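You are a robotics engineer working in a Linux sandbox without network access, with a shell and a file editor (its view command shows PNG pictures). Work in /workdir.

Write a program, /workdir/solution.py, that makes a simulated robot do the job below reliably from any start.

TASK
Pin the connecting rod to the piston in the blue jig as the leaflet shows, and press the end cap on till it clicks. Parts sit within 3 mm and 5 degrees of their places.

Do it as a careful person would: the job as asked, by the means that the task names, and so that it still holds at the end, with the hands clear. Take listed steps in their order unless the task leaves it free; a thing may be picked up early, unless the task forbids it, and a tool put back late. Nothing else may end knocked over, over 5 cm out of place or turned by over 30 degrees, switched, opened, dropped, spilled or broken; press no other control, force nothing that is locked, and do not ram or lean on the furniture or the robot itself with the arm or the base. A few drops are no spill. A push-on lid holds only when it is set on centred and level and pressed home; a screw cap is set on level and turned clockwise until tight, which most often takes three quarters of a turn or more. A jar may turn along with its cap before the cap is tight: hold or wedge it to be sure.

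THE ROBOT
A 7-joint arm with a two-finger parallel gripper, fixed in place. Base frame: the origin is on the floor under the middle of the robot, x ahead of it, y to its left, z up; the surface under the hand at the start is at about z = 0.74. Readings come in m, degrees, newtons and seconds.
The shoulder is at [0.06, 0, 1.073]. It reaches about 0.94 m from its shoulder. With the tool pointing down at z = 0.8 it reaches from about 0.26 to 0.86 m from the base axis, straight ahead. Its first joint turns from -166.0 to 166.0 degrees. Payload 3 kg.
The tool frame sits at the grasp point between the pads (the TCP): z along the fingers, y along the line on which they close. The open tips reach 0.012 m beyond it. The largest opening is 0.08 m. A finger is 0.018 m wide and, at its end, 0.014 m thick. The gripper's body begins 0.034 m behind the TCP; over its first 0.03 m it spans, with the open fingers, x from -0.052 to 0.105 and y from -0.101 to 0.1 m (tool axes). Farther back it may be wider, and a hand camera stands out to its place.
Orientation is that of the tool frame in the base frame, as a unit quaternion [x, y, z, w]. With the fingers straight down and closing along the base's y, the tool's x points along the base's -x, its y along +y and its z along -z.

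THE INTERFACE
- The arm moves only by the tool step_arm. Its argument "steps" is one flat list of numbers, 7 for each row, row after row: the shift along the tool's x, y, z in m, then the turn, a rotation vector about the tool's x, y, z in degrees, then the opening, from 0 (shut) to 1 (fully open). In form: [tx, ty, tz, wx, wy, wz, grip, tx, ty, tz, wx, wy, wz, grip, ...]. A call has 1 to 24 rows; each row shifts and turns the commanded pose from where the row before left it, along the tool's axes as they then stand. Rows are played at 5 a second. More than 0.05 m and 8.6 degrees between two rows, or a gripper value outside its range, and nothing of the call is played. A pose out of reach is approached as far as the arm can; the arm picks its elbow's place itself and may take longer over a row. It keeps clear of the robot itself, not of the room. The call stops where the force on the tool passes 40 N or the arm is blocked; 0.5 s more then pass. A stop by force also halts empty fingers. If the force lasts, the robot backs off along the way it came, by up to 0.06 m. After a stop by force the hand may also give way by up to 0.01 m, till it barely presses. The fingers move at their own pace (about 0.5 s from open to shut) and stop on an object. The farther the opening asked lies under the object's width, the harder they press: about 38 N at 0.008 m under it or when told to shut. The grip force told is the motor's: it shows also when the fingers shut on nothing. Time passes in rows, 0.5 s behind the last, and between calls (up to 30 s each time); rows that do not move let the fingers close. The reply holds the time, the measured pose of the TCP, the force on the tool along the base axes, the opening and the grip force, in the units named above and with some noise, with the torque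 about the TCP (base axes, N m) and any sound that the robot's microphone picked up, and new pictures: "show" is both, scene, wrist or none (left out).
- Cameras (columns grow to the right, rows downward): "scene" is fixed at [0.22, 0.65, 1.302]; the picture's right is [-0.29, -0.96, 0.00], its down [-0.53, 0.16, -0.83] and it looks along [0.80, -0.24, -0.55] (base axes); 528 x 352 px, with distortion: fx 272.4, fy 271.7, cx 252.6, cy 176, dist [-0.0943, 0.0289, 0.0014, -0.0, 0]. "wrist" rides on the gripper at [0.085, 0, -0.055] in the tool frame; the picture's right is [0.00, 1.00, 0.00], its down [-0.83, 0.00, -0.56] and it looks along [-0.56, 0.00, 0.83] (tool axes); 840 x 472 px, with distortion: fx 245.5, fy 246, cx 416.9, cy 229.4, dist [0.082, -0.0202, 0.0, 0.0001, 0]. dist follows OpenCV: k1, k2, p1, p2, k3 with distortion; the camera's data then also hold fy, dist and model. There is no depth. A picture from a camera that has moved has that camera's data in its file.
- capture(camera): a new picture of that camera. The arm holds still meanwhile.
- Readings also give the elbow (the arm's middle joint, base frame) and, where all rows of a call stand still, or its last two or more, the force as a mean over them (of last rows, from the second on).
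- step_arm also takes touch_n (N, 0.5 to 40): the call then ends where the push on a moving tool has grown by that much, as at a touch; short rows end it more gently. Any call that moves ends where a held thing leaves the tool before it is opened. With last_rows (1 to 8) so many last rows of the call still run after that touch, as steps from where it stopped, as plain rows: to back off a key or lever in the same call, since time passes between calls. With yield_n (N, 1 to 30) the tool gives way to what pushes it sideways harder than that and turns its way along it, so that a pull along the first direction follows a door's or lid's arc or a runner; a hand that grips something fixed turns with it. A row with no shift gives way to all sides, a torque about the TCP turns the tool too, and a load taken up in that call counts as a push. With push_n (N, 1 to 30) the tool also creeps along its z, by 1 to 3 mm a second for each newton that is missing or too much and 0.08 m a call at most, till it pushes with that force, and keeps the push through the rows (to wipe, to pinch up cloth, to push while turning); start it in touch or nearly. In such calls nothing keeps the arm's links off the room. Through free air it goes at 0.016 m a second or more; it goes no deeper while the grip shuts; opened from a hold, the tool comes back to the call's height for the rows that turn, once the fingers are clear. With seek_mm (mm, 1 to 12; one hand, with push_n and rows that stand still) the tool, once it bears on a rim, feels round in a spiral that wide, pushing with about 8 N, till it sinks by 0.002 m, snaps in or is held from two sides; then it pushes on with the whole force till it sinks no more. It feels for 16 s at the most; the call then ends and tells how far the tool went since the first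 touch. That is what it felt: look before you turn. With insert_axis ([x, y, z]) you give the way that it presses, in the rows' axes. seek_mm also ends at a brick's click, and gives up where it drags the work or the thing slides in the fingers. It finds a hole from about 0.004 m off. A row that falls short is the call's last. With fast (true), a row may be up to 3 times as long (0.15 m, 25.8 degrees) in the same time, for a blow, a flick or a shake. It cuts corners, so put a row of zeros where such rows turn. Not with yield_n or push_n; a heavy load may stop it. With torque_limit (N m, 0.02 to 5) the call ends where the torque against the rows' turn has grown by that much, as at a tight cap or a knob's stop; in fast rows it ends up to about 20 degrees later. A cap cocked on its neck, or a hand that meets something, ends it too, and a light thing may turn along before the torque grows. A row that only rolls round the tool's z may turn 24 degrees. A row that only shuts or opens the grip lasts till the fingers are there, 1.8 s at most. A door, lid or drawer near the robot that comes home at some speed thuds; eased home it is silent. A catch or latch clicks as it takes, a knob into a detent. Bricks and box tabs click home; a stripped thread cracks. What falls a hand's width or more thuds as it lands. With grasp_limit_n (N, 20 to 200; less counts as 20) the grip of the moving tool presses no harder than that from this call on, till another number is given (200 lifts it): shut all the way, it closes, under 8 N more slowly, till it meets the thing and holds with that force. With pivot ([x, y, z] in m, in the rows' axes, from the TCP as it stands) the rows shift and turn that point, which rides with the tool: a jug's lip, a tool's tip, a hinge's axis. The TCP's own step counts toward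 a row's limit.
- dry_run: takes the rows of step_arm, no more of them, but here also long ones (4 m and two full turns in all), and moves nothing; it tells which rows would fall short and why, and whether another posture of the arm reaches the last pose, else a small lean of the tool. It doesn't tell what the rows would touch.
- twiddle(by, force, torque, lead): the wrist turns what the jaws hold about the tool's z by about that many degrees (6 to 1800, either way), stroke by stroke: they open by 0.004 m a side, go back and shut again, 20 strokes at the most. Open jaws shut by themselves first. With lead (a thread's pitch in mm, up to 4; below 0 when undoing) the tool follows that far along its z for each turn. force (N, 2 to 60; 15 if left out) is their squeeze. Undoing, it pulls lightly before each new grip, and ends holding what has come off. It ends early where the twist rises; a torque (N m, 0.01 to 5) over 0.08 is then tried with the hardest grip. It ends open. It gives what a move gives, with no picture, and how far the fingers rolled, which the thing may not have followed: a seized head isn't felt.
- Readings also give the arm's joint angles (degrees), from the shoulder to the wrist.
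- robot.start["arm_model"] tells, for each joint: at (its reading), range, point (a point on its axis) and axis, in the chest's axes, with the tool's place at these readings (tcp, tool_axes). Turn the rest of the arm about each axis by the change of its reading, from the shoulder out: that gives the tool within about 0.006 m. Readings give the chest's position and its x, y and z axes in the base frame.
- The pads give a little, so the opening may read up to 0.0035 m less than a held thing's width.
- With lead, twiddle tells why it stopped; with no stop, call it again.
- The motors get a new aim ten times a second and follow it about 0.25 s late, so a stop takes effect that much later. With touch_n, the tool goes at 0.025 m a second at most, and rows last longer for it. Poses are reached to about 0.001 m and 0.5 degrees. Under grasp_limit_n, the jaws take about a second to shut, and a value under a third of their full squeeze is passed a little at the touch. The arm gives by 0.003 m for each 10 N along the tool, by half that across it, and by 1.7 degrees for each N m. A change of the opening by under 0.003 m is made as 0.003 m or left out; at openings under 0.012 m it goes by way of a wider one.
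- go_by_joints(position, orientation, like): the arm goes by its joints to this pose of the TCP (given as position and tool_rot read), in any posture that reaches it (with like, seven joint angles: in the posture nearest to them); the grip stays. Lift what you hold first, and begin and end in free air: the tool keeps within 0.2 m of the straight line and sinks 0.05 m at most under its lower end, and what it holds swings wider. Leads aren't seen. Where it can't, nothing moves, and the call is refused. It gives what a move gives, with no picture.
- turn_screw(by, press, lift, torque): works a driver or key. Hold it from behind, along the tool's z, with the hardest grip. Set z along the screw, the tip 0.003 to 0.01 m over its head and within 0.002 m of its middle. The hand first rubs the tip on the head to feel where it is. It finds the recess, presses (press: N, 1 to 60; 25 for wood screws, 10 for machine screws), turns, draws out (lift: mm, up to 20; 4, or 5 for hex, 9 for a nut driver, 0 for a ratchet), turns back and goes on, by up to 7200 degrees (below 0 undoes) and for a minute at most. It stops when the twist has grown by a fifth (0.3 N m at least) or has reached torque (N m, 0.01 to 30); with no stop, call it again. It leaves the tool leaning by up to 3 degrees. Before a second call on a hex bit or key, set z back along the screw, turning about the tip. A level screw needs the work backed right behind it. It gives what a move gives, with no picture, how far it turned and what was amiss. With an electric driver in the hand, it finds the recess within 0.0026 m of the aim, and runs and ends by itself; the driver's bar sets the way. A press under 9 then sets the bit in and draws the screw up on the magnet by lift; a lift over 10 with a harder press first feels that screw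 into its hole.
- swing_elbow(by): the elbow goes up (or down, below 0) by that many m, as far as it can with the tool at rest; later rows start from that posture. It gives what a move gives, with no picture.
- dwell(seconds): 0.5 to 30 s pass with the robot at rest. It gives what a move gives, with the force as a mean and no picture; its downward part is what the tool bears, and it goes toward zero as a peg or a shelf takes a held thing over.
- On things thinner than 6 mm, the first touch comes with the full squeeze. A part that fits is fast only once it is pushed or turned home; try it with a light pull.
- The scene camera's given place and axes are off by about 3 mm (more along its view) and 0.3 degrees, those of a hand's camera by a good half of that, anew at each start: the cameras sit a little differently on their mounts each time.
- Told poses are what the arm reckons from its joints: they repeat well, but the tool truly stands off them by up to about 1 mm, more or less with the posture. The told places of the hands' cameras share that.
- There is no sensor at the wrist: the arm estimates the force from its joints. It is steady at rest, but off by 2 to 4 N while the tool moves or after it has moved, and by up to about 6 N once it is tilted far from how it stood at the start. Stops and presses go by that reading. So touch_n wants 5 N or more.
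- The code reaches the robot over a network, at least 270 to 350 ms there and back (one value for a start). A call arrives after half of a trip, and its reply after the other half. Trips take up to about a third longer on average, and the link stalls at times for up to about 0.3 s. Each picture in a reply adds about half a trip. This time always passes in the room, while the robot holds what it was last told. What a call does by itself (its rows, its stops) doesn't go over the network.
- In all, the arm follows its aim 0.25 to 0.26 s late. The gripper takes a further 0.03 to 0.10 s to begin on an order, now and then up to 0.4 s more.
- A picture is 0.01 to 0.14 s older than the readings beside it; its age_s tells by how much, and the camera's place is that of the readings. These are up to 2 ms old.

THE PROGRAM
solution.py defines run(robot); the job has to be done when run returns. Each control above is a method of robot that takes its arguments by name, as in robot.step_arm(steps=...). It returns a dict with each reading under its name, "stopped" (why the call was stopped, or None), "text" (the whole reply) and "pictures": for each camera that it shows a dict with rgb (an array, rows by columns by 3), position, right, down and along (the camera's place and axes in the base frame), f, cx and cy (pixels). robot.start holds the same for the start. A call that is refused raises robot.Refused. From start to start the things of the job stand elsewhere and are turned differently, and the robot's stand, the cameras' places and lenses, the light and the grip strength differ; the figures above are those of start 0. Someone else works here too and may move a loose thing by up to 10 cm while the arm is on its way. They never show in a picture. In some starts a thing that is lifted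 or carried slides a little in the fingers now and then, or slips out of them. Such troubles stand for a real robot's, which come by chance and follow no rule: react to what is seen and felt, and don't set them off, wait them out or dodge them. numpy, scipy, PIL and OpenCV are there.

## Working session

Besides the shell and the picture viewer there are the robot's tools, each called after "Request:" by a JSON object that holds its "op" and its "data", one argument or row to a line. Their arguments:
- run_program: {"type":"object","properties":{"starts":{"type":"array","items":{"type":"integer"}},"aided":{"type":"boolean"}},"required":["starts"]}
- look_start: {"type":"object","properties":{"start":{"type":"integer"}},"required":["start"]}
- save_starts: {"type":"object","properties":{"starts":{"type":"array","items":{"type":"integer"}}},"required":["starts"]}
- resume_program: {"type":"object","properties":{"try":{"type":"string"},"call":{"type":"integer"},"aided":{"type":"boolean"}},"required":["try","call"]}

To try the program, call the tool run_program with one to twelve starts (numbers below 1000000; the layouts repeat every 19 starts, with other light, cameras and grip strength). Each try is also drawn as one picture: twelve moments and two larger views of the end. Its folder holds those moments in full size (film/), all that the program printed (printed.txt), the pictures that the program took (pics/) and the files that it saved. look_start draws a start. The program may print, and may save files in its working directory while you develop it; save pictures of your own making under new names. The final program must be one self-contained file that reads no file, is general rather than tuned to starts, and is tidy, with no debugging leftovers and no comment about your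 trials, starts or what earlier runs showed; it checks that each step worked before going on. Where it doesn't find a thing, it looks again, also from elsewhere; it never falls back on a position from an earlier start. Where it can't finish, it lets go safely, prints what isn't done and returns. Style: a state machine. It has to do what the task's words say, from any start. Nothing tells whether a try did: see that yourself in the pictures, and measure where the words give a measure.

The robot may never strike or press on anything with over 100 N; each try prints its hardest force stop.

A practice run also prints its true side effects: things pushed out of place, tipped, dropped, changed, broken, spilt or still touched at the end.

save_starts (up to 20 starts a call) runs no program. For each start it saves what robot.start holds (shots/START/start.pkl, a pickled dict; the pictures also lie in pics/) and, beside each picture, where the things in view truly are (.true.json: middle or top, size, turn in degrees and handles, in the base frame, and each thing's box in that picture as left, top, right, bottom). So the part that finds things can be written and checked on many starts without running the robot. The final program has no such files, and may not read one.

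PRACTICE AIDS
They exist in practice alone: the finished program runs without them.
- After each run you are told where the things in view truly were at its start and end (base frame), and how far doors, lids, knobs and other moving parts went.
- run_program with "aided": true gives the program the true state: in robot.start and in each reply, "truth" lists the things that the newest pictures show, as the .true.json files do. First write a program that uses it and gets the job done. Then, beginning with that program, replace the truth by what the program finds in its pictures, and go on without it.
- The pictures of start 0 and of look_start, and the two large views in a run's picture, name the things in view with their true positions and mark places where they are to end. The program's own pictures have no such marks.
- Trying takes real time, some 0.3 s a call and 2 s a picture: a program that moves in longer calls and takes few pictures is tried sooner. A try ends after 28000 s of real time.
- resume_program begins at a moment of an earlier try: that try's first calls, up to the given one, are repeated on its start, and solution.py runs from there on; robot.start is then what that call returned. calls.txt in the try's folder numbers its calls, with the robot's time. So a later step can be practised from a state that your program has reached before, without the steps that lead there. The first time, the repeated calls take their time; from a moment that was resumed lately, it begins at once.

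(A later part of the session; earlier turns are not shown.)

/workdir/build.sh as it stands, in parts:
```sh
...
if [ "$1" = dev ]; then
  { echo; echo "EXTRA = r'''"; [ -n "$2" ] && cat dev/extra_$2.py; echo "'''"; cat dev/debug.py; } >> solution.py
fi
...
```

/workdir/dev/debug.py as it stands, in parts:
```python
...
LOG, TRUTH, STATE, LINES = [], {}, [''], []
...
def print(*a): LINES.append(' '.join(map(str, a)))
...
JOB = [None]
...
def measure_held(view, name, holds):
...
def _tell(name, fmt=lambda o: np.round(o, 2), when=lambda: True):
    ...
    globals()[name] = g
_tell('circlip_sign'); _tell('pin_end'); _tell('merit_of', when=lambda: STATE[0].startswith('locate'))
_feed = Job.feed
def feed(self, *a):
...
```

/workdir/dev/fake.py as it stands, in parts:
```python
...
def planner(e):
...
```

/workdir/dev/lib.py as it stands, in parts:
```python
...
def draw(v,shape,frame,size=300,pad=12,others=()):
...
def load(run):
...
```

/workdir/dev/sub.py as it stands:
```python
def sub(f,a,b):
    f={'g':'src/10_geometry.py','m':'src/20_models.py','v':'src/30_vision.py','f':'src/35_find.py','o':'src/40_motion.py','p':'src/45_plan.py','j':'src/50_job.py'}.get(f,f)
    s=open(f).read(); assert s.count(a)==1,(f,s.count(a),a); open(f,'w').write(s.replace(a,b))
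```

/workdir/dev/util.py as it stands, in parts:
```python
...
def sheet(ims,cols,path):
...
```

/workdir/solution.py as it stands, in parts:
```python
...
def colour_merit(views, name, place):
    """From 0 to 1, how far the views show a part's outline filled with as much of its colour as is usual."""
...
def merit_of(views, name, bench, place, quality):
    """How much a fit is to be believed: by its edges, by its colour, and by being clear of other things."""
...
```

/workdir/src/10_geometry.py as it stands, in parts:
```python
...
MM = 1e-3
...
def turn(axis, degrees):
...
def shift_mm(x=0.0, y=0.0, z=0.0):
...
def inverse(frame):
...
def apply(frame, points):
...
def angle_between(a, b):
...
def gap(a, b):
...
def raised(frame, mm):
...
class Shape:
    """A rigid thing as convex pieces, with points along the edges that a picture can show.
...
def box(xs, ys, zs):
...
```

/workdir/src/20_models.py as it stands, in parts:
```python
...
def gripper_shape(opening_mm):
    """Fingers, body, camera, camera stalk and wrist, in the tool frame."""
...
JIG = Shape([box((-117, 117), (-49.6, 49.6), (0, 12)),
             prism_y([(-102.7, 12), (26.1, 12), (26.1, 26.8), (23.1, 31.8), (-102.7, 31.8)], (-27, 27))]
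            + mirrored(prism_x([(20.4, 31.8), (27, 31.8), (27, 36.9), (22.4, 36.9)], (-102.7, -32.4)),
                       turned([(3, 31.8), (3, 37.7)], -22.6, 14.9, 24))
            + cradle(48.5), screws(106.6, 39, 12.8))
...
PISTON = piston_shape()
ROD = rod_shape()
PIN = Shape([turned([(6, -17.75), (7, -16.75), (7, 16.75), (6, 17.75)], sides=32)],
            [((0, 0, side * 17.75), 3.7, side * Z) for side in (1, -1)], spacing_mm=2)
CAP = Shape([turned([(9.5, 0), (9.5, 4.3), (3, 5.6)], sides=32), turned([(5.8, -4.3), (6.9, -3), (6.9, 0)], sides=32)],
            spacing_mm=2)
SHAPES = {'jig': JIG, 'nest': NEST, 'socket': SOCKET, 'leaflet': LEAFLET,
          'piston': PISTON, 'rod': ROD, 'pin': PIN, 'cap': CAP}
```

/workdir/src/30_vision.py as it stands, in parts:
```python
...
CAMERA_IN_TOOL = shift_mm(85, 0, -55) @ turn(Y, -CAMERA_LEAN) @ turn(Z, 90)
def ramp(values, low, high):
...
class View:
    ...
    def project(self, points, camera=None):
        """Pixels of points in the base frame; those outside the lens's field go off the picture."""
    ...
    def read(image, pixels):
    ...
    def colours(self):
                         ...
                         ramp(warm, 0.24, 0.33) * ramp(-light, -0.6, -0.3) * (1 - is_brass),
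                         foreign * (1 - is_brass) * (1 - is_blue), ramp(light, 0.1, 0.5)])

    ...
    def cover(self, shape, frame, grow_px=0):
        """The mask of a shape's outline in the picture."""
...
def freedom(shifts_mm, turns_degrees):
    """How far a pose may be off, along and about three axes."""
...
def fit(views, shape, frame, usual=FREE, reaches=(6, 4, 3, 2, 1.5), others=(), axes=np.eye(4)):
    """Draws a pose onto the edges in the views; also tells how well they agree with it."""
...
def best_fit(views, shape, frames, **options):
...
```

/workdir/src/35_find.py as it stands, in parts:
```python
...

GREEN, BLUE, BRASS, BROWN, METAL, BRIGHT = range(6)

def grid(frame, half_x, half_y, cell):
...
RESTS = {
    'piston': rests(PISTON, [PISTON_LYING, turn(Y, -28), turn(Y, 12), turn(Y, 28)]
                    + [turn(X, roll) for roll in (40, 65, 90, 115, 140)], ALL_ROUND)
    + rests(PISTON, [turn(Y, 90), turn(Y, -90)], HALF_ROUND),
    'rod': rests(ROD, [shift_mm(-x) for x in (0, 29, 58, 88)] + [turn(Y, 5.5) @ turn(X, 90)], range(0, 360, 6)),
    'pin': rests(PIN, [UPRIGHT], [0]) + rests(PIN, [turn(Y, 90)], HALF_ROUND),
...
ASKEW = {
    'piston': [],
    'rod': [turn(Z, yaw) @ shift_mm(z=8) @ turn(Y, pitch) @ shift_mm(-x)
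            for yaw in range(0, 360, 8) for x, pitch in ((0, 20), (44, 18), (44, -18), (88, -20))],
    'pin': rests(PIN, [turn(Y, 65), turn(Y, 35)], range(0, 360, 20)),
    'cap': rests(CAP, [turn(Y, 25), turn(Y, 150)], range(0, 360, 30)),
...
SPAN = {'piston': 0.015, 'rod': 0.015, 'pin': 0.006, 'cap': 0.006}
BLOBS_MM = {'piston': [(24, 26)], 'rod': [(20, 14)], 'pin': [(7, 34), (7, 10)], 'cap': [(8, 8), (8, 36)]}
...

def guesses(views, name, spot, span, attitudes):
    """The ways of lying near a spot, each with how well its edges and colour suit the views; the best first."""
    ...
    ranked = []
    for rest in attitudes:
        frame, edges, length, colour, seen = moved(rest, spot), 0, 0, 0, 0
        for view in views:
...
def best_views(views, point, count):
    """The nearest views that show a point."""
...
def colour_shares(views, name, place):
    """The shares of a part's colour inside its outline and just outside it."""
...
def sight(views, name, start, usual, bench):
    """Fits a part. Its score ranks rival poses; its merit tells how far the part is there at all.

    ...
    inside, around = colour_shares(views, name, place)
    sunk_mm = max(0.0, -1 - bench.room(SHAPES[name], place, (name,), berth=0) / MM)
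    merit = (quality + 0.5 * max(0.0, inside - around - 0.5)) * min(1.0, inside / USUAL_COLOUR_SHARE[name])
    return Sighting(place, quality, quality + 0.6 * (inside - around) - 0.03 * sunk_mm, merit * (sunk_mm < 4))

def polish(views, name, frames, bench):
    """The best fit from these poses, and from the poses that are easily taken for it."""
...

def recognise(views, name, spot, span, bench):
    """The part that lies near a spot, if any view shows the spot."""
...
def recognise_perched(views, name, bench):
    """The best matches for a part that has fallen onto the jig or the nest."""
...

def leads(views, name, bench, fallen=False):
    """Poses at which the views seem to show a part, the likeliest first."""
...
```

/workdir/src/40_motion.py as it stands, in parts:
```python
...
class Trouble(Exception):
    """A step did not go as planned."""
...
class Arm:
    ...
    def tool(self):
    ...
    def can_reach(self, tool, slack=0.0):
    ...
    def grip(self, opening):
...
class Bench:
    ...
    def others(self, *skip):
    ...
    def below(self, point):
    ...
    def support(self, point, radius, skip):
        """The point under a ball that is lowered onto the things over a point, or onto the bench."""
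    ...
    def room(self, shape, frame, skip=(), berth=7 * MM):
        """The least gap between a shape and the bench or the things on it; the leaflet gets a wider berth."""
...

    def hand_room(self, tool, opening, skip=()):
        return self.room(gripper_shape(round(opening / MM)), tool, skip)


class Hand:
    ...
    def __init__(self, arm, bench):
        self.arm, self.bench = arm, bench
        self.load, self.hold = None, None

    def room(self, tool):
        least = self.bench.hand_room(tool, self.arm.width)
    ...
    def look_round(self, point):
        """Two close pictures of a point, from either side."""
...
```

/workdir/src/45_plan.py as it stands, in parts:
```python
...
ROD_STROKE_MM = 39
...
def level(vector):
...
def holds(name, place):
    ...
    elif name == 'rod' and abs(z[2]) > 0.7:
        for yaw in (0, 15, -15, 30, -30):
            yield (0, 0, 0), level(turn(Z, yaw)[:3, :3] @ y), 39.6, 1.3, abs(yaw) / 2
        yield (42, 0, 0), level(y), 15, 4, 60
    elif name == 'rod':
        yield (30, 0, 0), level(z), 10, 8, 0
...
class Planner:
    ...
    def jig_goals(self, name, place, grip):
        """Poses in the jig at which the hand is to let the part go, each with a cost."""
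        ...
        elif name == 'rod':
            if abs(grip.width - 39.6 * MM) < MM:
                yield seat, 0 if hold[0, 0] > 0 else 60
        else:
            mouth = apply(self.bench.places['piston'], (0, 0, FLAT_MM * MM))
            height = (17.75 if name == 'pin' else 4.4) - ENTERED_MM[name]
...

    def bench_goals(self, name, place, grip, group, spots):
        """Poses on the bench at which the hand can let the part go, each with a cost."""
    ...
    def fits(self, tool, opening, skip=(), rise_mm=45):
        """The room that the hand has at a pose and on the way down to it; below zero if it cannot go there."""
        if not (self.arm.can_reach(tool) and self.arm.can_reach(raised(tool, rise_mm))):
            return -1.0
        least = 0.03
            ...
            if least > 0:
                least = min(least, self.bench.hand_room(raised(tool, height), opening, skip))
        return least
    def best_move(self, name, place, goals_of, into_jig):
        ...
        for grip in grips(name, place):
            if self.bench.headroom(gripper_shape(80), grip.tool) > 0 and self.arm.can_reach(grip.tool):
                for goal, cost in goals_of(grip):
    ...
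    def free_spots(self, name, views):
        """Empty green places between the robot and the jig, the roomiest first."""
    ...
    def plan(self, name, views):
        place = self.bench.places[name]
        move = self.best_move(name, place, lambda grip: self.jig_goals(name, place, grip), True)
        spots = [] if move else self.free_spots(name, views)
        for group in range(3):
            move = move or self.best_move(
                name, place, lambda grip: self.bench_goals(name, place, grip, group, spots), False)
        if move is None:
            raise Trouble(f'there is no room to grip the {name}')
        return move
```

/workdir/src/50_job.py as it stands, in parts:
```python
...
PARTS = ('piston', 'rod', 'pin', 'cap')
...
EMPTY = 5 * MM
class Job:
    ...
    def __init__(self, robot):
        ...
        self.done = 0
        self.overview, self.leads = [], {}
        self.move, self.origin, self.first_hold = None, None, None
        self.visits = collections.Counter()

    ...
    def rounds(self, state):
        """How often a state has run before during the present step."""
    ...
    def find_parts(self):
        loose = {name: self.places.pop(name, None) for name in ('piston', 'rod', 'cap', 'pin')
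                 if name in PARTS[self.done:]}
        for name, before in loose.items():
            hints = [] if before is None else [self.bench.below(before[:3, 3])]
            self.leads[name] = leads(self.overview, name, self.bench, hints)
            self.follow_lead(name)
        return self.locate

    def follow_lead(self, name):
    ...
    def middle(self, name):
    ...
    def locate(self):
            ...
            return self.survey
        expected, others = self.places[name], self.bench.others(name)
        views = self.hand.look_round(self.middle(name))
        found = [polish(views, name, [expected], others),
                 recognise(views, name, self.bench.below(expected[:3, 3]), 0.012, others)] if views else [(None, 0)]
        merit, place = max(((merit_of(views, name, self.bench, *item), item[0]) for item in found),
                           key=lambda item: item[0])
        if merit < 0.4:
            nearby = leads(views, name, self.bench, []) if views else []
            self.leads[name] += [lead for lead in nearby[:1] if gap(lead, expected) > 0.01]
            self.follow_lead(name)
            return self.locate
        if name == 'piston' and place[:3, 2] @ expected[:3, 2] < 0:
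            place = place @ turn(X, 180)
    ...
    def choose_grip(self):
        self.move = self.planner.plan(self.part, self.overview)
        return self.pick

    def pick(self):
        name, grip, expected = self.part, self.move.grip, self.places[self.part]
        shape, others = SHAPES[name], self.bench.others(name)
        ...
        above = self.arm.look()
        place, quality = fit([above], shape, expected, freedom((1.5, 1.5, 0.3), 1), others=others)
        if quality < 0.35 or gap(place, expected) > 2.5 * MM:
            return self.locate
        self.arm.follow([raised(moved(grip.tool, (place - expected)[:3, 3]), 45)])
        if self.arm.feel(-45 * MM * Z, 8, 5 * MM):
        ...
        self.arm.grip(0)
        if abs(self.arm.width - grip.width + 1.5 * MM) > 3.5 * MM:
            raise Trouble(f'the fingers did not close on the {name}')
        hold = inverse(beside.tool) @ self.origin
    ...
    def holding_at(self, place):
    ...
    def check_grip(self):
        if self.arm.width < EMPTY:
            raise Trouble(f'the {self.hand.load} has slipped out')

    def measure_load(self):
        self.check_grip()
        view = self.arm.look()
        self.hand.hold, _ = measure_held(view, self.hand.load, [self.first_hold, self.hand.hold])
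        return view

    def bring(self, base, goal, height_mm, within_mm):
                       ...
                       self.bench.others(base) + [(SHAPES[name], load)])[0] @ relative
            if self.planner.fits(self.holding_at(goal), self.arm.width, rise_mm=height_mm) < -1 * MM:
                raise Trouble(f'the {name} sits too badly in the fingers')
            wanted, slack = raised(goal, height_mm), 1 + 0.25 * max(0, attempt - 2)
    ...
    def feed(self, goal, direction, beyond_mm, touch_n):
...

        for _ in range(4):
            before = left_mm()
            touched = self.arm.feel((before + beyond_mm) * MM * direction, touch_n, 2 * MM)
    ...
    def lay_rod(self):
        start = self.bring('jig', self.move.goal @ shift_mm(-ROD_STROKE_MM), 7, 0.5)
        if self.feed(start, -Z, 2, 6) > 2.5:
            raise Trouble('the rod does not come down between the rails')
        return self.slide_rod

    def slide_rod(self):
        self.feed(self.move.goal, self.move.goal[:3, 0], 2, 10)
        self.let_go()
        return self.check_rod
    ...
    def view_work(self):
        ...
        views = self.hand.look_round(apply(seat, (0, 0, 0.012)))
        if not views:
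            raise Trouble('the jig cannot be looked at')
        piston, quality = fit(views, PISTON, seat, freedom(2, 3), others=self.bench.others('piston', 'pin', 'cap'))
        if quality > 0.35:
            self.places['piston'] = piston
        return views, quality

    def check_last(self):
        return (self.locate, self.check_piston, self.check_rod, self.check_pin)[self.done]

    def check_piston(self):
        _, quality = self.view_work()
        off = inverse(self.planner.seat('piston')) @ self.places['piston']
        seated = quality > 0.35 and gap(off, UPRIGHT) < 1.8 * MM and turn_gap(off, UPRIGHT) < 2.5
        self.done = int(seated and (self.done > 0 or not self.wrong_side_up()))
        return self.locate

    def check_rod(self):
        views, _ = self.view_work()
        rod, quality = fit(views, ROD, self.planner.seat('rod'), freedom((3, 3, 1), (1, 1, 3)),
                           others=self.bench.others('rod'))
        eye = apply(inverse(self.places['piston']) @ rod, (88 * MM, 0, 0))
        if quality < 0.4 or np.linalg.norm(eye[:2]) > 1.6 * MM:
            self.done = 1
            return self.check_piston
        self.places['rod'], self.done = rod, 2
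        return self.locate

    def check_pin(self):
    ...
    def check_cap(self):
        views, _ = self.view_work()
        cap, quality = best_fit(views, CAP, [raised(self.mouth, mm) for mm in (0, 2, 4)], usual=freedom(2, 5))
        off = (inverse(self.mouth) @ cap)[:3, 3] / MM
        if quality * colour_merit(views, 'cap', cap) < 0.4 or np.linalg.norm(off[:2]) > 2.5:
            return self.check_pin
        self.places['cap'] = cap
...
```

```bash
cd /workdir && cat > /tmp/e.py <<'EOF'
exec(open('dev/sub.py').read())
# sight: the rod may reach into the piston
sub('f',"""    sunk_mm = max(0.0, -1 - bench.room(SHAPES[name], place, (name,), berth=0) / MM)
""","""    hollow = ('piston',) if name == 'rod' else ()
    sunk_mm = max(0.0, -1 - bench.room(SHAPES[name], place, (name, *hollow), berth=0) / MM)
""")
sub('o',"""    def hand_room(self, tool, opening, skip=()):
        return self.room(gripper_shape(round(opening / MM)), tool, skip)
""","""    def hand_room(self, tool, opening, skip=(), slack=0.0):
        return self.room(gripper_shape(round(opening / MM)), tool, skip, (7 - 4 * slack) * MM)
""")
# planner
sub('p',"""        for yaw in (0, 15, -15, 30, -30):
            yield (0, 0, 0), level(turn(Z, yaw)[:3, :3] @ y), 39.6, 1.3, abs(yaw) / 2
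        yield (42, 0, 0), level(y), 15, 4, 60
""","""        for along in (35, 29, 41):
            yield (along, 0, 0), level(y), 20 - 0.1 * along, 0.7, 4 * abs(along - 35)
        for yaw in range(-45, 46, 15):
            yield (0, 0, 0), level(turn(Z, yaw)[:3, :3] @ y), 39.6, 1.3, 100 + abs(yaw) / 2
""")
sub('p',"""        self.arm, self.bench = arm, bench

    def seat""","""        self.arm, self.bench = arm, bench
        self.slack = 0

    def seat""")
sub('p',"""            if abs(grip.width - 39.6 * MM) < MM:
                yield seat, 0 if hold[0, 0] > 0 else 60
        else:
""","""            if abs(place[2, 2]) > 0.7:
                yield seat @ turn(X, 0 if place[2, 2] > 0 else 180), 0 if hold[0, 0] > 0 else 60
        elif abs(hold[2, 2]) > 0.85:
""")
sub('p',"""        if not (self.arm.can_reach(tool) and self.arm.can_reach(raised(tool, rise_mm))):
            return -1.0""","""        if not all(self.arm.can_reach(raised(tool, height), self.slack) for height in (0, rise_mm)):
            return -1.0""")
sub('p',"self.bench.hand_room(raised(tool, height), opening, skip))","self.bench.hand_room(raised(tool, height), opening, skip, self.slack))")
sub('p',"> 0 and self.arm.can_reach(grip.tool):","> 0 and self.arm.can_reach(grip.tool, self.slack):")
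sub('p',"""        place = self.bench.places[name]
        move = self.best_move(name, place, lambda grip: self.jig_goals(name, place, grip), True)
        spots = [] if move else self.free_spots(name, views)
        for group in range(3):
            move = move or self.best_move(
                name, place, lambda grip: self.bench_goals(name, place, grip, group, spots), False)
        if move is None:
            raise Trouble(f'there is no room to grip the {name}')
        return move
""","""        \"\"\"The best move into the jig, else to a way station; narrower margins come last. None if there is none.\"\"\"
        place, spots = self.bench.places[name], self.free_spots(name, views)
        aims = [functools.partial(self.jig_goals, name, place)]
        aims += [functools.partial(self.bench_goals, name, place, group, spots) for group in range(3)]
        for slack, goals_of in itertools.product((0, 1), aims):
            self.slack = slack
            move = self.best_move(name, place, goals_of, goals_of is aims[0])
            if move:
                return move
        return None
""")
sub('p',"def bench_goals(self, name, place, grip, group, spots):","def bench_goals(self, name, place, group, spots, grip):")
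EOF
python /tmp/e.py && python dev/x.py
```

```text
017_start3 107 true x 0.7 at seat [0.61 0.8  0.61] best [0.61 0.8  0.61] [ 0.05  0.03  0.53  0.04 -0.59  1.  ] [0.66 0.34]
017_start3 143 true x -12.3 at seat [0.36 0.55 0.36] best [0.73 0.97 0.73] [-13.05   0.55   0.02   0.83  -0.22   0.32] [0.7  0.31]
017_start3 178 true x -10.3 at seat [0.4  0.59 0.4 ] best [0.75 0.98 0.75] [-10.99  -0.09   0.09   1.42  -0.03   0.23] [0.7  0.31]
017_start3 201 true x -10.3 at seat [0.4  0.58 0.4 ] best [0.75 0.99 0.75] [-10.98  -0.05   0.21   1.46   0.58  -0.1 ] [0.7  0.31]
017_start1 88 true x -0.4 at seat [0.71 0.95 0.71] best [0.71 0.95 0.71] [-1.1   0.4   0.25  1.18  0.5  -0.62] [0.67 0.27]
017_start1 113 true x -0.4 at seat [0.7  0.94 0.7 ] best [0.7  0.94 0.7 ] [-1.03  0.36  0.19  0.77  0.29 -0.55] [0.67 0.27]
017_start1 143 true x -0.4 at seat [0.7  0.94 0.7 ] best [0.7  0.94 0.7 ] [-1.3   0.52  0.29  1.09  0.49 -0.68] [0.67 0.27]
017_start1 172 true x -0.4 at seat [0.71 0.96 0.71] best [0.71 0.96 0.71] [-1.18  0.26  0.14  0.99  0.4  -0.69] [0.67 0.27]
017_start5 109 true x 0.4 at seat [0.75 0.97 0.75] best [0.75 0.97 0.75] [ 0.04  1.24 -0.59  1.19  0.98 -0.47] [0.69 0.32]
017_start5 132 true x 0.4 at seat [0.77 1.   0.77] best [0.77 1.   0.77] [-0.15  0.93 -0.47  1.01 -0.24  0.08] [0.68 0.29]
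017_start9 134 true x -0.5 at seat [0.75 0.97 0.75] best [0.75 0.97 0.75] [ 0.01  0.16  0.23  1.01 -0.41 -0.04] [0.71 0.33]
017_start9 158 true x -0.5 at seat [0.76 0.98 0.76] best [0.76 0.98 0.76] [ 0.05  0.02 -0.05  0.94 -0.4   0.01] [0.72 0.35]
017_start9 189 true x -0.5 at seat [0.76 0.98 0.76] best [0.76 0.98 0.76] [-0.07 -0.01 -0.05  1.22 -0.01 -0.19] [0.71 0.34]
015_start8 83 true x 0.3 at seat [0.74 0.99 0.74] best [0.74 0.99 0.74] [-0.48  0.31  0.07  1.58  1.   -0.16] [0.68 0.27]
015_start10 138 true x -0.5 at seat [0.77 1.   0.77] best [0.77 1.   0.77] [-0.24  0.69  0.08  0.83  0.29 -0.44] [0.65 0.28]
```

```bash
cd /workdir && cat > /tmp/e.py <<'EOF'
exec(open('dev/sub.py').read())
sub('p',"""        elif abs(hold[2, 2]) > 0.85:
""","""        elif abs(place[2, 2]) > 0.95 and 26 < angle_between(grip.tool[:3, :3] @ CAMERA_IN_TOOL[:3, 3], Z) < 75:
""")
sub('j',"""        self.overview, self.leads = [], {}
""","""        self.overview, self.leads = [], {}
        self.handled, self.misses = set(), []
""")
sub('j',"""        loose = {name: self.places.pop(name, None) for name in ('piston', 'rod', 'cap', 'pin')
                 if name in PARTS[self.done:]}
        for name, before in loose.items():
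            hints = [] if before is None else [self.bench.below(before[:3, 3])]
            self.leads[name] = leads(self.overview, name, self.bench, hints)
            self.follow_lead(name)
        return self.locate
""","""        loose = [name for name in ('piston', 'rod', 'cap', 'pin') if name in PARTS[self.done:]]
        for name in loose:
            self.places.pop(name, None)
        for name in loose:
            fallen = name in self.handled or (name == self.part and self.rounds(self.find_parts) > 0)
            self.leads[name] = leads(self.overview, name, self.bench, fallen)
            self.follow_lead(name)
        return self.locate
""")
sub('j',"""        expected, others = self.places[name], self.bench.others(name)
        views = self.hand.look_round(self.middle(name))
        found = [polish(views, name, [expected], others),
                 recognise(views, name, self.bench.below(expected[:3, 3]), 0.012, others)] if views else [(None, 0)]
        merit, place = max(((merit_of(views, name, self.bench, *item), item[0]) for item in found),
                           key=lambda item: item[0])
        if merit < 0.4:
            nearby = leads(views, name, self.bench, []) if views else []
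            self.leads[name] += [lead for lead in nearby[:1] if gap(lead, expected) > 0.01]
            self.follow_lead(name)
            return self.locate
        if name == 'piston'""","""        expected, views = self.places[name], self.hand.look_round(self.middle(name))
        found = [polish(views, name, [expected], self.bench)] if views else []
        for spot in (self.bench.below(expected[:3, 3]), self.bench.support(self.middle(name), name)):
            found += recognise(views, name, spot, 0.012, self.bench)
            if self.middle(name)[2] < self.bench.height + 0.03 and not self.bench.support(spot, name)[2] > spot[2]:
                break
        found = [item for item in found if item.merit > 0.4 and not self.missed_twice(item.place)]
        if not found:
            nearby = leads(views, name, self.bench) if views else []
            self.leads[name] += [lead for lead in nearby[:1] if gap(lead, expected) > 0.01]
            self.follow_lead(name)
            return self.locate
        place = max(found, key=lambda item: item.score).place
        if name == 'piston'""")
EOF
python - <<'EOF'
import re
s=open('/workdir/src/35_find.py').read()
print(s[s.index('def recognise(views'):s.index('def leads(')])
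EOF
```

```text
def recognise(views, name, spot, span, bench):
    """The part that lies near a spot, if any view shows the spot."""
    views = best_views(views, spot + 0.02 * Z, 3)
    ranked = guesses(views, name, spot, span, RESTS[name]) if views else []
    return [polish(views, name, [frame for _, frame in ranked[:6]], bench)] if views else []


def recognise_perched(views, name, bench):
    """The best matches for a part that has fallen onto the jig or the nest."""
    span, ranked = SPAN[name] + 2 * MM, []
    for fixture in ('jig', 'nest'):
        counts = np.ceil(SHAPES[fixture].high[:2] / (2 * span))
        for steps in itertools.product(*(np.arange(-count, count + 1) for count in counts)):
            point = apply(bench.places[fixture], np.r_[steps, 0] * 2 * span)
            spot = bench.support(point, BLOBS_MM[name][0][0] * MM, name)
            near = best_views(views, spot + 0.01 * Z, 3)
            patch = grid(pose(spot + 0.01 * Z), span, span, 2 * MM)
            coloured = [view.colour(view.project(patch), COLOUR[name]).max() > 0.5 for view in near]
            if spot[2] > bench.height and sum(coloured) > 1:
                ranked += [(*guess, near) for guess in guesses(near, name, spot, span, RESTS[name] + ASKEW[name])[:2]]
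    clear = (item for item in sorted(ranked, key=lambda item: -item[0])
             if bench.room(SHAPES[name], item[1], (name,), berth=0) > -10 * MM)
    return [polish(near, name, [frame], bench) for _, frame, near in itertools.islice(clear, 10)]
```

```bash
cd /workdir && cat > /tmp/e.py <<'EOF'
exec(open('dev/sub.py').read())
sub('p',"""        elif abs(hold[2, 2]) > 0.85:
""","""        elif abs(place[2, 2]) > 0.95 and 26 < angle_between(grip.tool[:3, :3] @ CAMERA_IN_TOOL[:3, 3], Z) < 75:
""")
sub('j',"""        self.overview, self.leads = [], {}
""","""        self.overview, self.leads = [], {}
        self.handled, self.misses = set(), []
""")
sub('j',"""        loose = {name: self.places.pop(name, None) for name in ('piston', 'rod', 'cap', 'pin')
                 if name in PARTS[self.done:]}
        for name, before in loose.items():
            hints = [] if before is None else [self.bench.below(before[:3, 3])]
            self.leads[name] = leads(self.overview, name, self.bench, hints)
            self.follow_lead(name)
        return self.locate
""","""        loose = [name for name in ('piston', 'rod', 'cap', 'pin') if name in PARTS[self.done:]]
        for name in loose:
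            self.places.pop(name, None)
        for name in loose:
            fallen = name == self.part and (name in self.handled or self.rounds(self.find_parts) > 1)
            self.leads[name] = leads(self.overview, name, self.bench, fallen)
            self.follow_lead(name)
        return self.locate
""")
sub('f',"""    ranked = guesses(views, name, spot, span, RESTS[name]) if views else []
    return [polish(views, name, [frame for _, frame in ranked[:6]], bench)] if views else []
""","""    if not views:
        return []
    ranked = guesses(views, name, spot, span, RESTS[name] + (ASKEW[name] if spot[2] > bench.height else []))
    return [polish(views, name, [frame for _, frame in ranked[:6]], bench)]


def perch(name, point, bench):
    \"\"\"Where a part would come to rest under a point.\"\"\"
    return bench.support(point, BLOBS_MM[name][0][0] * MM, name)


def recognise_again(views, name, expected, bench):
    \"\"\"Sightings of a part at and round the pose in which it is expected.\"\"\"
    found = [polish(views, name, [expected], bench)] if views else []
    for spot in np.unique([bench.below(expected[:3, 3]), perch(name, expected[:3, 3], bench)], axis=0):
        found += recognise(views, name, spot, 0.012, bench)
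    return found
""")
sub('f',"""            point = apply(bench.places[fixture], np.r_[steps, 0] * 2 * span)
            spot = bench.support(point, BLOBS_MM[name][0][0] * MM, name)
""","""            spot = perch(name, apply(bench.places[fixture], np.r_[steps, 0] * 2 * span), bench)
""")
sub('j',"""        expected, others = self.places[name], self.bench.others(name)
        views = self.hand.look_round(self.middle(name))
        found = [polish(views, name, [expected], others),
                 recognise(views, name, self.bench.below(expected[:3, 3]), 0.012, others)] if views else [(None, 0)]
        merit, place = max(((merit_of(views, name, self.bench, *item), item[0]) for item in found),
                           key=lambda item: item[0])
        if merit < 0.4:
            nearby = leads(views, name, self.bench, []) if views else []
            self.leads[name] += [lead for lead in nearby[:1] if gap(lead, expected) > 0.01]
            self.follow_lead(name)
            return self.locate
        if name == 'piston'""","""        expected, views = self.places[name], self.hand.look_round(self.middle(name))
        found = [item for item in recognise_again(views, name, expected, self.bench)
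                 if item.merit > 0.4 and sum(gap(item.place, miss) < 5 * MM for miss in self.misses) < 2]
        if not found:
            nearby = leads(views, name, self.bench) if views else []
            self.leads[name] += [lead for lead in nearby[:1] if gap(lead, expected) > 0.01]
            self.follow_lead(name)
            return self.locate
        place = max(found, key=lambda item: item.score).place
        if name == 'piston'""")
sub('j',"""        self.move = self.planner.plan(self.part, self.overview)
        return self.pick
""","""        self.move = self.planner.plan(self.part, self.overview)
        if self.move is None:
            raise Trouble(f'there is no room to grip the {self.part}')
        return self.pick
""")
sub('j',"""        place, quality = fit([above], shape, expected, freedom((1.5, 1.5, 0.3), 1), others=others)
        if quality < 0.35 or gap(place, expected) > 2.5 * MM:
            return self.locate
""","""        place, _, _, merit = sight([above], name, expected, freedom((1.5, 1.5, 0.3), 1), self.bench)
        if merit < 0.3 or gap(place, expected) > 2.5 * MM:
            return self.locate
        self.handled.add(name)
""")
sub('j',"""        if abs(self.arm.width - grip.width + 1.5 * MM) > 3.5 * MM:
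""","""        if self.arm.width < EMPTY:
            self.misses.append(expected)
        if abs(self.arm.width - grip.width + 1.5 * MM) > 3.5 * MM:
""")
sub('j',"""        self.hand.hold, _ = measure_held(view, self.hand.load, [self.first_hold, self.hand.hold])
""","""        if self.hand.load in ('piston', 'rod') or self.move.into_jig:
            self.hand.hold, _ = measure_held(view, self.hand.load, [self.first_hold, self.hand.hold])
""")
sub('j',"""            if self.planner.fits(self.holding_at(goal), self.arm.width, rise_mm=height_mm) < -1 * MM:
""","""            tool = self.holding_at(goal)
            if self.bench.hand_room(tool, self.arm.width, slack=1) < -1 * MM or not self.arm.can_reach(tool, 1):
""")
sub('j',"        for _ in range(4):\n            before = left_mm()","        for _ in range(10):\n            before = left_mm()")
sub('j',"""        if self.feed(start, -Z, 2, 6) > 2.5:
            raise Trouble('the rod does not come down between the rails')
""","""        if self.feed(start, -Z, 1, 6) > 2.5:
            raise Trouble('the rod does not come down between the rails')
""")
sub('j',"""        self.feed(self.move.goal, self.move.goal[:3, 0], 2, 10)
""","""        self.feed(self.move.goal, self.move.goal[:3, 0], 2, 12)
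""")
sub('j',"""        rod, quality = fit(views, ROD, self.planner.seat('rod'), freedom((3, 3, 1), (1, 1, 3)),
                           others=self.bench.others('rod'))
        eye = apply(inverse(self.places['piston']) @ rod, (88 * MM, 0, 0))
        if quality < 0.4 or np.linalg.norm(eye[:2]) > 1.6 * MM:
            self.done = 1
            return self.check_piston
        self.places['rod'], self.done = rod, 2
        return self.locate
""","""        starts = [self.planner.seat('rod') @ shift_mm(-back) for back in range(0, ROD_STROKE_MM, 4)]
        rod = max((sight(views, 'rod', start, freedom((3, 3, 1), (1, 1, 2)), self.bench) for start in starts),
                  key=lambda item: item.score)
        eye_mm = apply(inverse(self.places['piston']) @ rod.place, (88 * MM, 0, 0)) / MM
        if rod.merit > 0.45:
            self.places['rod'] = rod.place
        self.done = 2 if rod.merit > 0.45 and abs(eye_mm[0]) < 2 and abs(eye_mm[1]) < 2.5 else 1
        return self.locate if self.done == 2 else self.check_piston
""")
sub('j',"""        cap, quality = best_fit(views, CAP, [raised(self.mouth, mm) for mm in (0, 2, 4)], usual=freedom(2, 5))
        off = (inverse(self.mouth) @ cap)[:3, 3] / MM
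        if quality * colour_merit(views, 'cap', cap) < 0.4 or np.linalg.norm(off[:2]) > 2.5:
""","""        cap, quality = best_fit(views, CAP, [raised(self.mouth, mm) for mm in (0, 2, 4)], usual=freedom(2, 5))
        off = (inverse(self.mouth) @ cap)[:3, 3] / MM
        if quality < 0.4 or colour_shares(views, 'cap', cap)[0] < 0.5 or np.linalg.norm(off[:2]) > 2.5:
""")
sub('dev/debug.py',"""; _tell('merit_of', when=lambda: STATE[0].startswith('locate'))""","""
_tell('recognise_again', lambda o: [np.round(i[1:], 2) for i in o])
_tell('sight', lambda o: np.round(o[1:], 2), lambda: STATE[0].startswith('pick'))
_tell('colour_shares', when=lambda: STATE[0].startswith('check_cap'))
_tell('leads', lambda o: [(p[:3, 3] / MM).round() for p in o], lambda: JOB[0].robot.n > 40)""")
EOF
python /tmp/e.py && cat > dev/x.py <<'EOF'
exec(open('dev/lib.py').read())
exec(open('dev/fake.py').read())
for run in ('017_start5','017_start4','017_start2','017_start3'):
    L=load(run)
    print(run,[(n,L[n]['state']) for n in L if L[n]['state'].startswith('survey')][::10])
EOF
python dev/x.py; tail -5 runs/017_start5/trace.txt; grep -n DROPPED runs/017_start*/trace.txt
```

```text
017_start5 [(4, 'survey:piston'), (24, 'survey:piston'), (195, 'survey:cap'), (215, 'survey:cap'), (235, 'survey:cap'), (255, 'survey:cap'), (277, 'survey:cap'), (297, 'survey:cap'), (317, 'survey:cap'), (337, 'survey:cap'), (357, 'survey:cap'), (377, 'survey:cap'), (399, 'survey:cap'), (419, 'survey:cap')]
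017_start4 [(4, 'survey:piston'), (180, 'survey:piston'), (212, 'survey:piston'), (240, 'survey:piston')]
017_start2 [(4, 'survey:piston')]
017_start3 [(4, 'survey:piston'), (28, 'survey:piston'), (267, 'survey:rod'), (287, 'survey:rod'), (307, 'survey:rod'), (327, 'survey:rod')]
[survey:cap] #417 t=805.8
[find_parts:cap] #437 t=841.7
[locate:cap] #437 t=841.7
[finish:cap] #437 t=841.7
Not done: the end cap pressed home.
runs/017_start1/trace.txt:81:DROPPED pin 5 of 17 at [-30.82 -62.67 102.27]
runs/017_start1/trace.txt:299:DROPPED cap 5 of 16 at [-67.31  84.41  77.07]
runs/017_start3/trace.txt:134:DROPPED pin 1 of 10 at [ 98.92 127.2  100.31]
runs/017_start5/trace.txt:83:DROPPED pin 12 of 29 at [-61.34  65.58 104.31]
runs/017_start5/trace.txt:129:DROPPED cap 11 of 14 at [26.34 13.83 84.96]
runs/017_start9/trace.txt:109:DROPPED pin 3 of 11 at [ -47.34 -101.99  101.21]
runs/017_start9/trace.txt:180:DROPPED cap 12 of 20 at [ 70.79 -56.51  99.73]
```

```bash
cd /workdir && cat > dev/x.py <<'EOF'
exec(open('dev/lib.py').read())
exec(open('dev/fake.py').read())
ims=[]
NM = dict(piston='piston', rod='connecting rod', pin='piston pin', cap='end cap')
for run,n0,name in (('017_start5',195,'cap'),('017_start4',180,'piston'),('017_start4',212,'piston'),('017_start3',267,'rod')):
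    L=load(run)
    ns=[n for n in L if n>=n0 and L[n]['state'].startswith('survey')][:10]
    vs=[L[n].v for n in ns]; pl=planner(L[ns[-1]]); B=pl.bench; B.places.pop(name,None)
    t=L[ns[-1]]['truth'][NM[name]]; t0=time.time()
    R=recognise_perched(vs,name,B)
    print(run,name,list(B.places),'true',apply(inverse(B.places['jig']),t['centre'])/MM,t['tilt'],'time',round(time.time()-t0,1))
    R=sorted(R,key=lambda r:-r.merit)
    for r in R[:4]: print('   ',np.round(r[1:],2),(apply(r.place,SHAPES[name].middle)-t['centre'])/MM,round(angle_between(r.place[:3,2],Z)))
    if R:
        for v in best_views(vs,np.array(t['centre']),3): ims.append(draw(v,SHAPES[name],R[0].place,300,pad=25,others=B.others(name)))
sheet(ims,6,'pics/a.png')
EOF
python dev/x.py
```

```text
017_start5 cap ['jig', 'leaflet', 'nest', 'socket', 'piston', 'rod', 'pin'] true [15.0222 23.7712 35.2251] 0 time 3.7
    [0.76 1.18 0.86] [-0.1809 -0.1611  1.078 ] 4
    [0.76 1.18 0.86] [-0.1856 -0.1705  1.0927] 4
    [0.76 1.17 0.85] [-0.1852 -0.1702  1.0911] 4
    [0.74 1.16 0.84] [-0.1637 -0.2038  0.8514] 0
017_start4 piston ['jig', 'leaflet', 'nest', 'socket', 'cap', 'pin', 'rod'] true [ 52.2831 -10.7578  48.2974] 26 time 66.1
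    [0.43 0.67 0.43] [-64.4659 201.2178  15.7346] 162
    [0.38 0.61 0.38] [-2.5756 -3.6307  9.2552] 142
    [0.36 0.52 0.36] [-10.608   -4.4751   8.5617] 87
    [0.38 0.39 0.34] [-51.1188 194.9004   4.5293] 89
017_start4 piston ['jig', 'leaflet', 'nest', 'socket', 'rod', 'cap', 'pin'] true [ 52.2831 -10.7578  48.2974] 26 time 61.7
    [0.33 0.48 0.33] [-5.7498 -6.8834  8.2442] 89
    [0.33 0.33 0.33] [-13.7801 145.0652  -0.2737] 19
    [0.32 0.51 0.32] [-8.139  -1.5349  8.6545] 88
    [0.31 0.55 0.31] [ 3.401  -0.0708  9.9996] 73
017_start3 rod ['jig', 'leaflet', 'nest', 'socket', 'cap', 'piston', 'pin'] true [-10.5869   0.2827  39.5028] 0 time 54.9
    [0.72 0.93 0.72] [ 0.6231 -1.2126 -0.4941] 1
    [0.71 0.89 0.71] [ 0.608  -1.0948 -0.4219] 1
    [0.7  0.87 0.7 ] [ 0.4995 -1.0797  0.2648] 1
    [0.39 0.52 0.39] [-4.0112 -2.0769 18.4064] 20
```

View /workdir/pics/a.png

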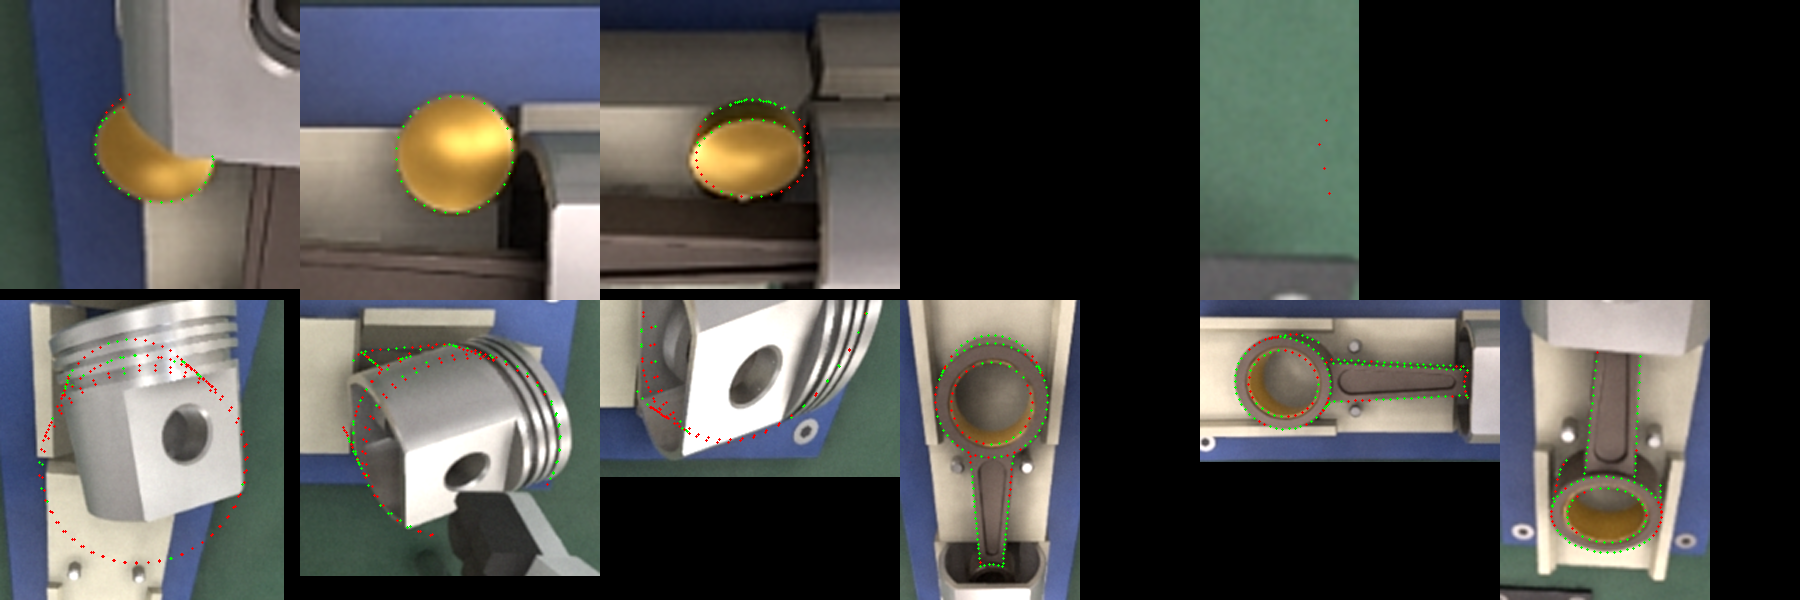

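```bash
cd /workdir && cat > dev/x.py <<'EOF'
exec(open('dev/lib.py').read())
def tones(v):
    red, green, blue = np.log(cv2.GaussianBlur(np.float32(v.rgb), (0, 0), 0.7) + 6).transpose(2, 0, 1)
    bench = (green - red > 0.12) & (green - blue > 0.03) & (v.open > 0)
    return [tone - np.median(tone[bench]) for tone in (red - green, green - blue, green)]
CREAM=Shape([c/MM for c in JIG.corners[1:]],spacing_mm=50)
for run in sorted(glob.glob('runs/01[457]_start*')):
    run=run[5:]
    try: L=load(run)
    except Exception: continue
    ns=[n for n in L if L[n]['state'].startswith('survey')][:10]
    later=[n for n in L if 'piston' in L[n]['places'] and 'pin' in L[n]['places']]
    if not later: continue
    P=L[later[0]]['places']; A={'cream':[],'piston':[],'pin':[]}
    for n in ns[3:]:
        v=L[n].v; v.camera=v.told@L[later[0]]['mount']; w,y,l=tones(v)
        for k,sh,pl in (('cream',CREAM,P['jig']),('piston',PISTON,P['piston']),('pin',PIN,P['pin'])):
            m=cv2.erode(v.cover(sh,pl)*v.open,np.ones((5,5),np.uint8))>0
            A[k].append(np.c_[w[m],y[m],l[m]])
    print(run,*[f"{k} y {np.percentile(np.vstack(a)[:,1],[10,50,90]).round(2)} w {np.percentile(np.vstack(a)[:,0],[50]).round(2)}" for k,a in A.items()])
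EOF
python dev/x.py
```

```text
014_start0 cream y [-0.05 -0.04 -0.01] w [0.3] piston y [-0.15 -0.11 -0.05] w [0.27] pin y [-0.16 -0.07 -0.01] w [0.14]
014_start10 cream y [-0.06 -0.04 -0.02] w [0.29] piston y [-0.15 -0.11 -0.03] w [0.26] pin y [-0.38 -0.16 -0.06] w [0.19]
014_start12 cream y [-0.06 -0.04 -0.01] w [0.3] piston y [-0.15 -0.13 -0.07] w [0.28] pin y [-0.14 -0.06 -0.02] w [0.13]
014_start19 cream y [-0.06 -0.04 -0.01] w [0.29] piston y [-0.14 -0.12 -0.05] w [0.26] pin y [-0.09 -0.08 -0.06] w [0.3]
014_start29 cream y [-0.06 -0.04 -0.01] w [0.29] piston y [-0.2  -0.18 -0.16] w [0.27] pin y [-0.37 -0.15 -0.05] w [0.18]
014_start7 cream y [-0.07 -0.06 -0.02] w [0.29] piston y [-0.15 -0.13 -0.07] w [0.28] pin y [-0.09 -0.08 -0.07] w [0.27]
015_start10 cream y [-0.06 -0.04 -0.02] w [0.29] piston y [-0.15 -0.11 -0.03] w [0.26] pin y [-0.37 -0.16 -0.06] w [0.18]
015_start6 cream y [-0.05 -0.04 -0.02] w [0.29] piston y [-0.18 -0.13 -0.09] w [0.26] pin y [-0.16 -0.06 -0.02] w [0.14]
015_start7 cream y [-0.07 -0.06 -0.02] w [0.28] piston y [-0.15 -0.13 -0.07] w [0.28] pin y [-0.14 -0.04 -0.02] w [0.11]
015_start8 cream y [-0.06 -0.05 -0.01] w [0.29] piston y [-0.16 -0.13 -0.04] w [0.26] pin y [-0.16 -0.07 -0.01] w [0.14]
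017_start1 cream y [-0.06 -0.05 -0.02] w [0.29] piston y [-0.22 -0.18 -0.05] w [0.27] pin y [-0.17 -0.09 -0.02] w [0.16]
017_start2 cream y [-0.06 -0.05 -0.01] w [0.29] piston y [-0.15 -0.07 -0.  ] w [0.26] pin y [-0.13 -0.07 -0.06] w [0.17]
017_start3 cream y [-0.06 -0.04 -0.01] w [0.29] piston y [-0.19 -0.19 -0.19] w [0.27] pin y [-0.14 -0.02 -0.  ] w [0.09]
017_start4 cream y [-0.06 -0.05 -0.02] w [0.29] piston y [-0.11 -0.07 -0.02] w [0.18] pin y [-0.15 -0.05 -0.01] w [0.12]
017_start5 cream y [-0.06 -0.04 -0.01] w [0.29] piston y [-0.13 -0.1  -0.04] w [0.27] pin y [-0.14 -0.05 -0.02] w [0.1]
017_start9 cream y [-0.05 -0.04 -0.01] w [0.29] piston y [-0.15 -0.13 -0.09] w [0.28] pin y [-0.16 -0.04 -0.  ] w [0.13]
```

```bash
cd /workdir && cat > /tmp/e.py <<'EOF'
exec(open('dev/sub.py').read())
sub('v',"""                         foreign * (1 - is_brass) * (1 - is_blue), ramp(light, 0.1, 0.5)])""",
"""                         foreign * (1 - is_brass) * (1 - is_blue), foreign * (1 - is_blue) * ramp(-yellow, 0.065, 0.1),
                         ramp(light, 0.1, 0.5)])""")
sub('f',"GREEN, BLUE, BRASS, BROWN, METAL, BRIGHT = range(6)","GREEN, BLUE, BRASS, BROWN, METAL, STEEL, BRIGHT = range(7)")
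sub('f',"""    'piston': [],
""","""    'piston': [turn(Z, yaw) @ shift_mm(z=27) @ turn(Y, pitch) @ turn(X, roll) @ shift_mm(-5)
               for yaw in range(0, 360, 15) for pitch in range(-45, 46, 15) for roll in range(0, 180, 20)],
""")
s=open('src/35_find.py').read()
a=s.index('def recognise_perched'); b=s.index('def leads(')
s=s[:a]+'''def recognise_perched(views, name, bench):
    """The best matches for a part that has fallen onto the jig or the nest."""
    span, radius = SPAN[name] + 2 * MM, BLOBS_MM[name][0][0] * MM
    ball = radius * (Z + 0.55 * np.array(box(*[(-1, 0, 1)] * 3)))
    colour, count = {'piston': (STEEL, 2), 'rod': (BROWN, 16), 'pin': (METAL, 200), 'cap': (BRASS, 6)}[name]

    def tint(spot):
        near = best_views(views, spot + radius * Z, 4)
        return sum(view.colour(view.project(spot + ball), colour).mean() for view in near) / (len(near) + 0.5)

    points = [point for fixture in ('jig', 'nest') for point in grid(
        bench.places[fixture], *SHAPES[fixture].high[:2] + span / 2, min(2 * span, 0.016)).reshape(-1, 3)]
    ranked = []
    for spot in sorted((perch(name, point, bench) for point in points), key=tint)[-count:]:
        near = best_views(views, spot + radius * Z, 3)
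        if tint(spot) > 0.15:
            ranked += [(*guess, near) for guess in guesses(near, name, spot, span, bench)[:max(2, 24 // count)]]
    clear = (item for item in sorted(ranked, key=lambda item: -item[0])
             if bench.room(SHAPES[name], item[1], (name, 'piston'), berth=0) > -10 * MM)
    return [polish(near, name, [frame], bench) for _, frame, near in itertools.islice(clear, 12)]


'''+s[b:]
open('src/35_find.py','w').write(s)
sub('f',"def guesses(views, name, spot, span, attitudes):","def guesses(views, name, spot, span, bench):")
sub('f',"    for rest in attitudes:\n        frame, edges","    for rest in RESTS[name] + (ASKEW[name] if spot[2] > bench.height else []):\n        frame, edges")
sub('f',"""    if not views:
        return []
    ranked = guesses(views, name, spot, span, RESTS[name] + (ASKEW[name] if spot[2] > bench.height else []))
    return [polish(views, name, [frame for _, frame in ranked[:6]], bench)]
""","""    ranked = guesses(views, name, spot, span, bench) if views else []
    return [polish(views, name, [frame for _, frame in ranked[:6]], bench)] if views else []
""")
EOF
python /tmp/e.py; cat > dev/x.py <<'EOF'
exec(open('dev/lib.py').read())
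exec(open('dev/fake.py').read())
ims=[]
NM = dict(piston='piston', rod='connecting rod', pin='piston pin', cap='end cap')
for run,n0,name in (('017_start5',195,'cap'),('017_start4',180,'piston'),('017_start4',212,'piston'),('017_start3',267,'rod')):
    L=load(run)
    ns=[n for n in L if n>=n0 and L[n]['state'].startswith('survey')][:10]
    vs=[L[n].v for n in ns]; pl=planner(L[ns[-1]]); B=pl.bench; B.places.pop(name,None)
    t=L[ns[-1]]['truth'][NM[name]]; t0=time.time()
    R=recognise_perched(vs,name,B)
    print(run,name,list(B.places),'true',apply(inverse(B.places['jig']),t['centre'])/MM,t['tilt'],'time',round(time.time()-t0,1))
    print([round(r.merit,2) for r in R])
    R=sorted(R,key=lambda r:-r.merit)
    for r in R[:4]: print('   ',np.round(r[1:],2),(apply(r.place,SHAPES[name].middle)-t['centre'])/MM,round(angle_between(r.place[:3,2],Z)))
    if R and name=='piston':
        for v in best_views(vs,np.array(t['centre']),3): ims.append(draw(v,SHAPES[name],R[0].place,300,pad=25,others=B.others(name)))
sheet(ims,6,'pics/a.png')
EOF
python dev/x.py
```

```text
017_start5 cap ['jig', 'leaflet', 'nest', 'socket', 'piston', 'rod', 'pin'] true [15.0222 23.7712 35.2251] 0 time 3.1
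[np.float64(0.84), np.float64(0.84), np.float64(0.86), np.float64(0.79), np.float64(0.17), np.float64(0.2), np.float64(0.2), np.float64(0.17), np.float64(0.13), np.float64(0.16), np.float64(0.13), np.float64(0.16)]
    [0.76 1.18 0.86] [-0.1862 -0.1714  1.096 ] 4
    [0.74 1.16 0.84] [-0.1566 -0.1378  1.0705] 4
    [0.74 1.16 0.84] [-0.1626 -0.2027  0.8509] 0
    [0.69 1.11 0.79] [-0.2143 -0.2985  1.0337] 4
017_start4 piston ['jig', 'leaflet', 'nest', 'socket', 'cap', 'pin', 'rod'] true [ 52.2831 -10.7578  48.2974] 26 time 32.5
[np.float64(0.63), np.float64(0.62), np.float64(0.62), np.float64(0.62), np.float64(0.63), np.float64(0.62), np.float64(0.63), np.float64(0.62), np.float64(0.63), np.float64(0.63), np.float64(0.62), np.float64(0.63)]
    [0.62 0.94 0.63] [-1.3115  0.7604  0.2928] 155
    [0.62 0.93 0.63] [-1.318   0.7701  0.2827] 155
    [0.62 0.93 0.63] [-1.3179  0.7706  0.2816] 25
    [0.62 0.93 0.63] [-1.3178  0.7721  0.279 ] 25
017_start4 piston ['jig', 'leaflet', 'nest', 'socket', 'rod', 'cap', 'pin'] true [ 52.2831 -10.7578  48.2974] 26 time 33.4
[np.float64(0.64), np.float64(0.64), np.float64(0.64), np.float64(0.63), np.float64(0.63), np.float64(0.64), np.float64(0.63), np.float64(0.63), np.float64(0.64), np.float64(0.0), np.float64(0.39), np.float64(0.4)]
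    [0.63 0.94 0.64] [-1.288   0.8436  0.45  ] 25
    [0.63 0.94 0.64] [-1.2905  0.8406  0.456 ] 154
    [0.62 0.94 0.64] [-1.2911  0.844   0.4489] 154
    [0.62 0.94 0.64] [-1.2815  0.837   0.4577] 155
017_start3 rod ['jig', 'leaflet', 'nest', 'socket', 'cap', 'piston', 'pin'] true [-10.5869   0.2827  39.5028] 0 time 37.7
[np.float64(0.72), np.float64(0.7), np.float64(0.72), np.float64(0.71), np.float64(0.0), np.float64(0.6), np.float64(0.71), np.float64(0.38), np.float64(0.58), np.float64(0.34), np.float64(0.58), np.float64(0.71)]
    [0.72 0.92 0.72] [ 0.5943 -1.224  -0.4717] 1
    [0.72 0.92 0.72] [ 0.594  -1.2303 -0.4662] 1
    [0.71 0.92 0.71] [ 0.55   -1.2375 -0.4054] 1
    [0.71 0.89 0.71] [ 0.6106 -1.1137 -0.4193] 1
```

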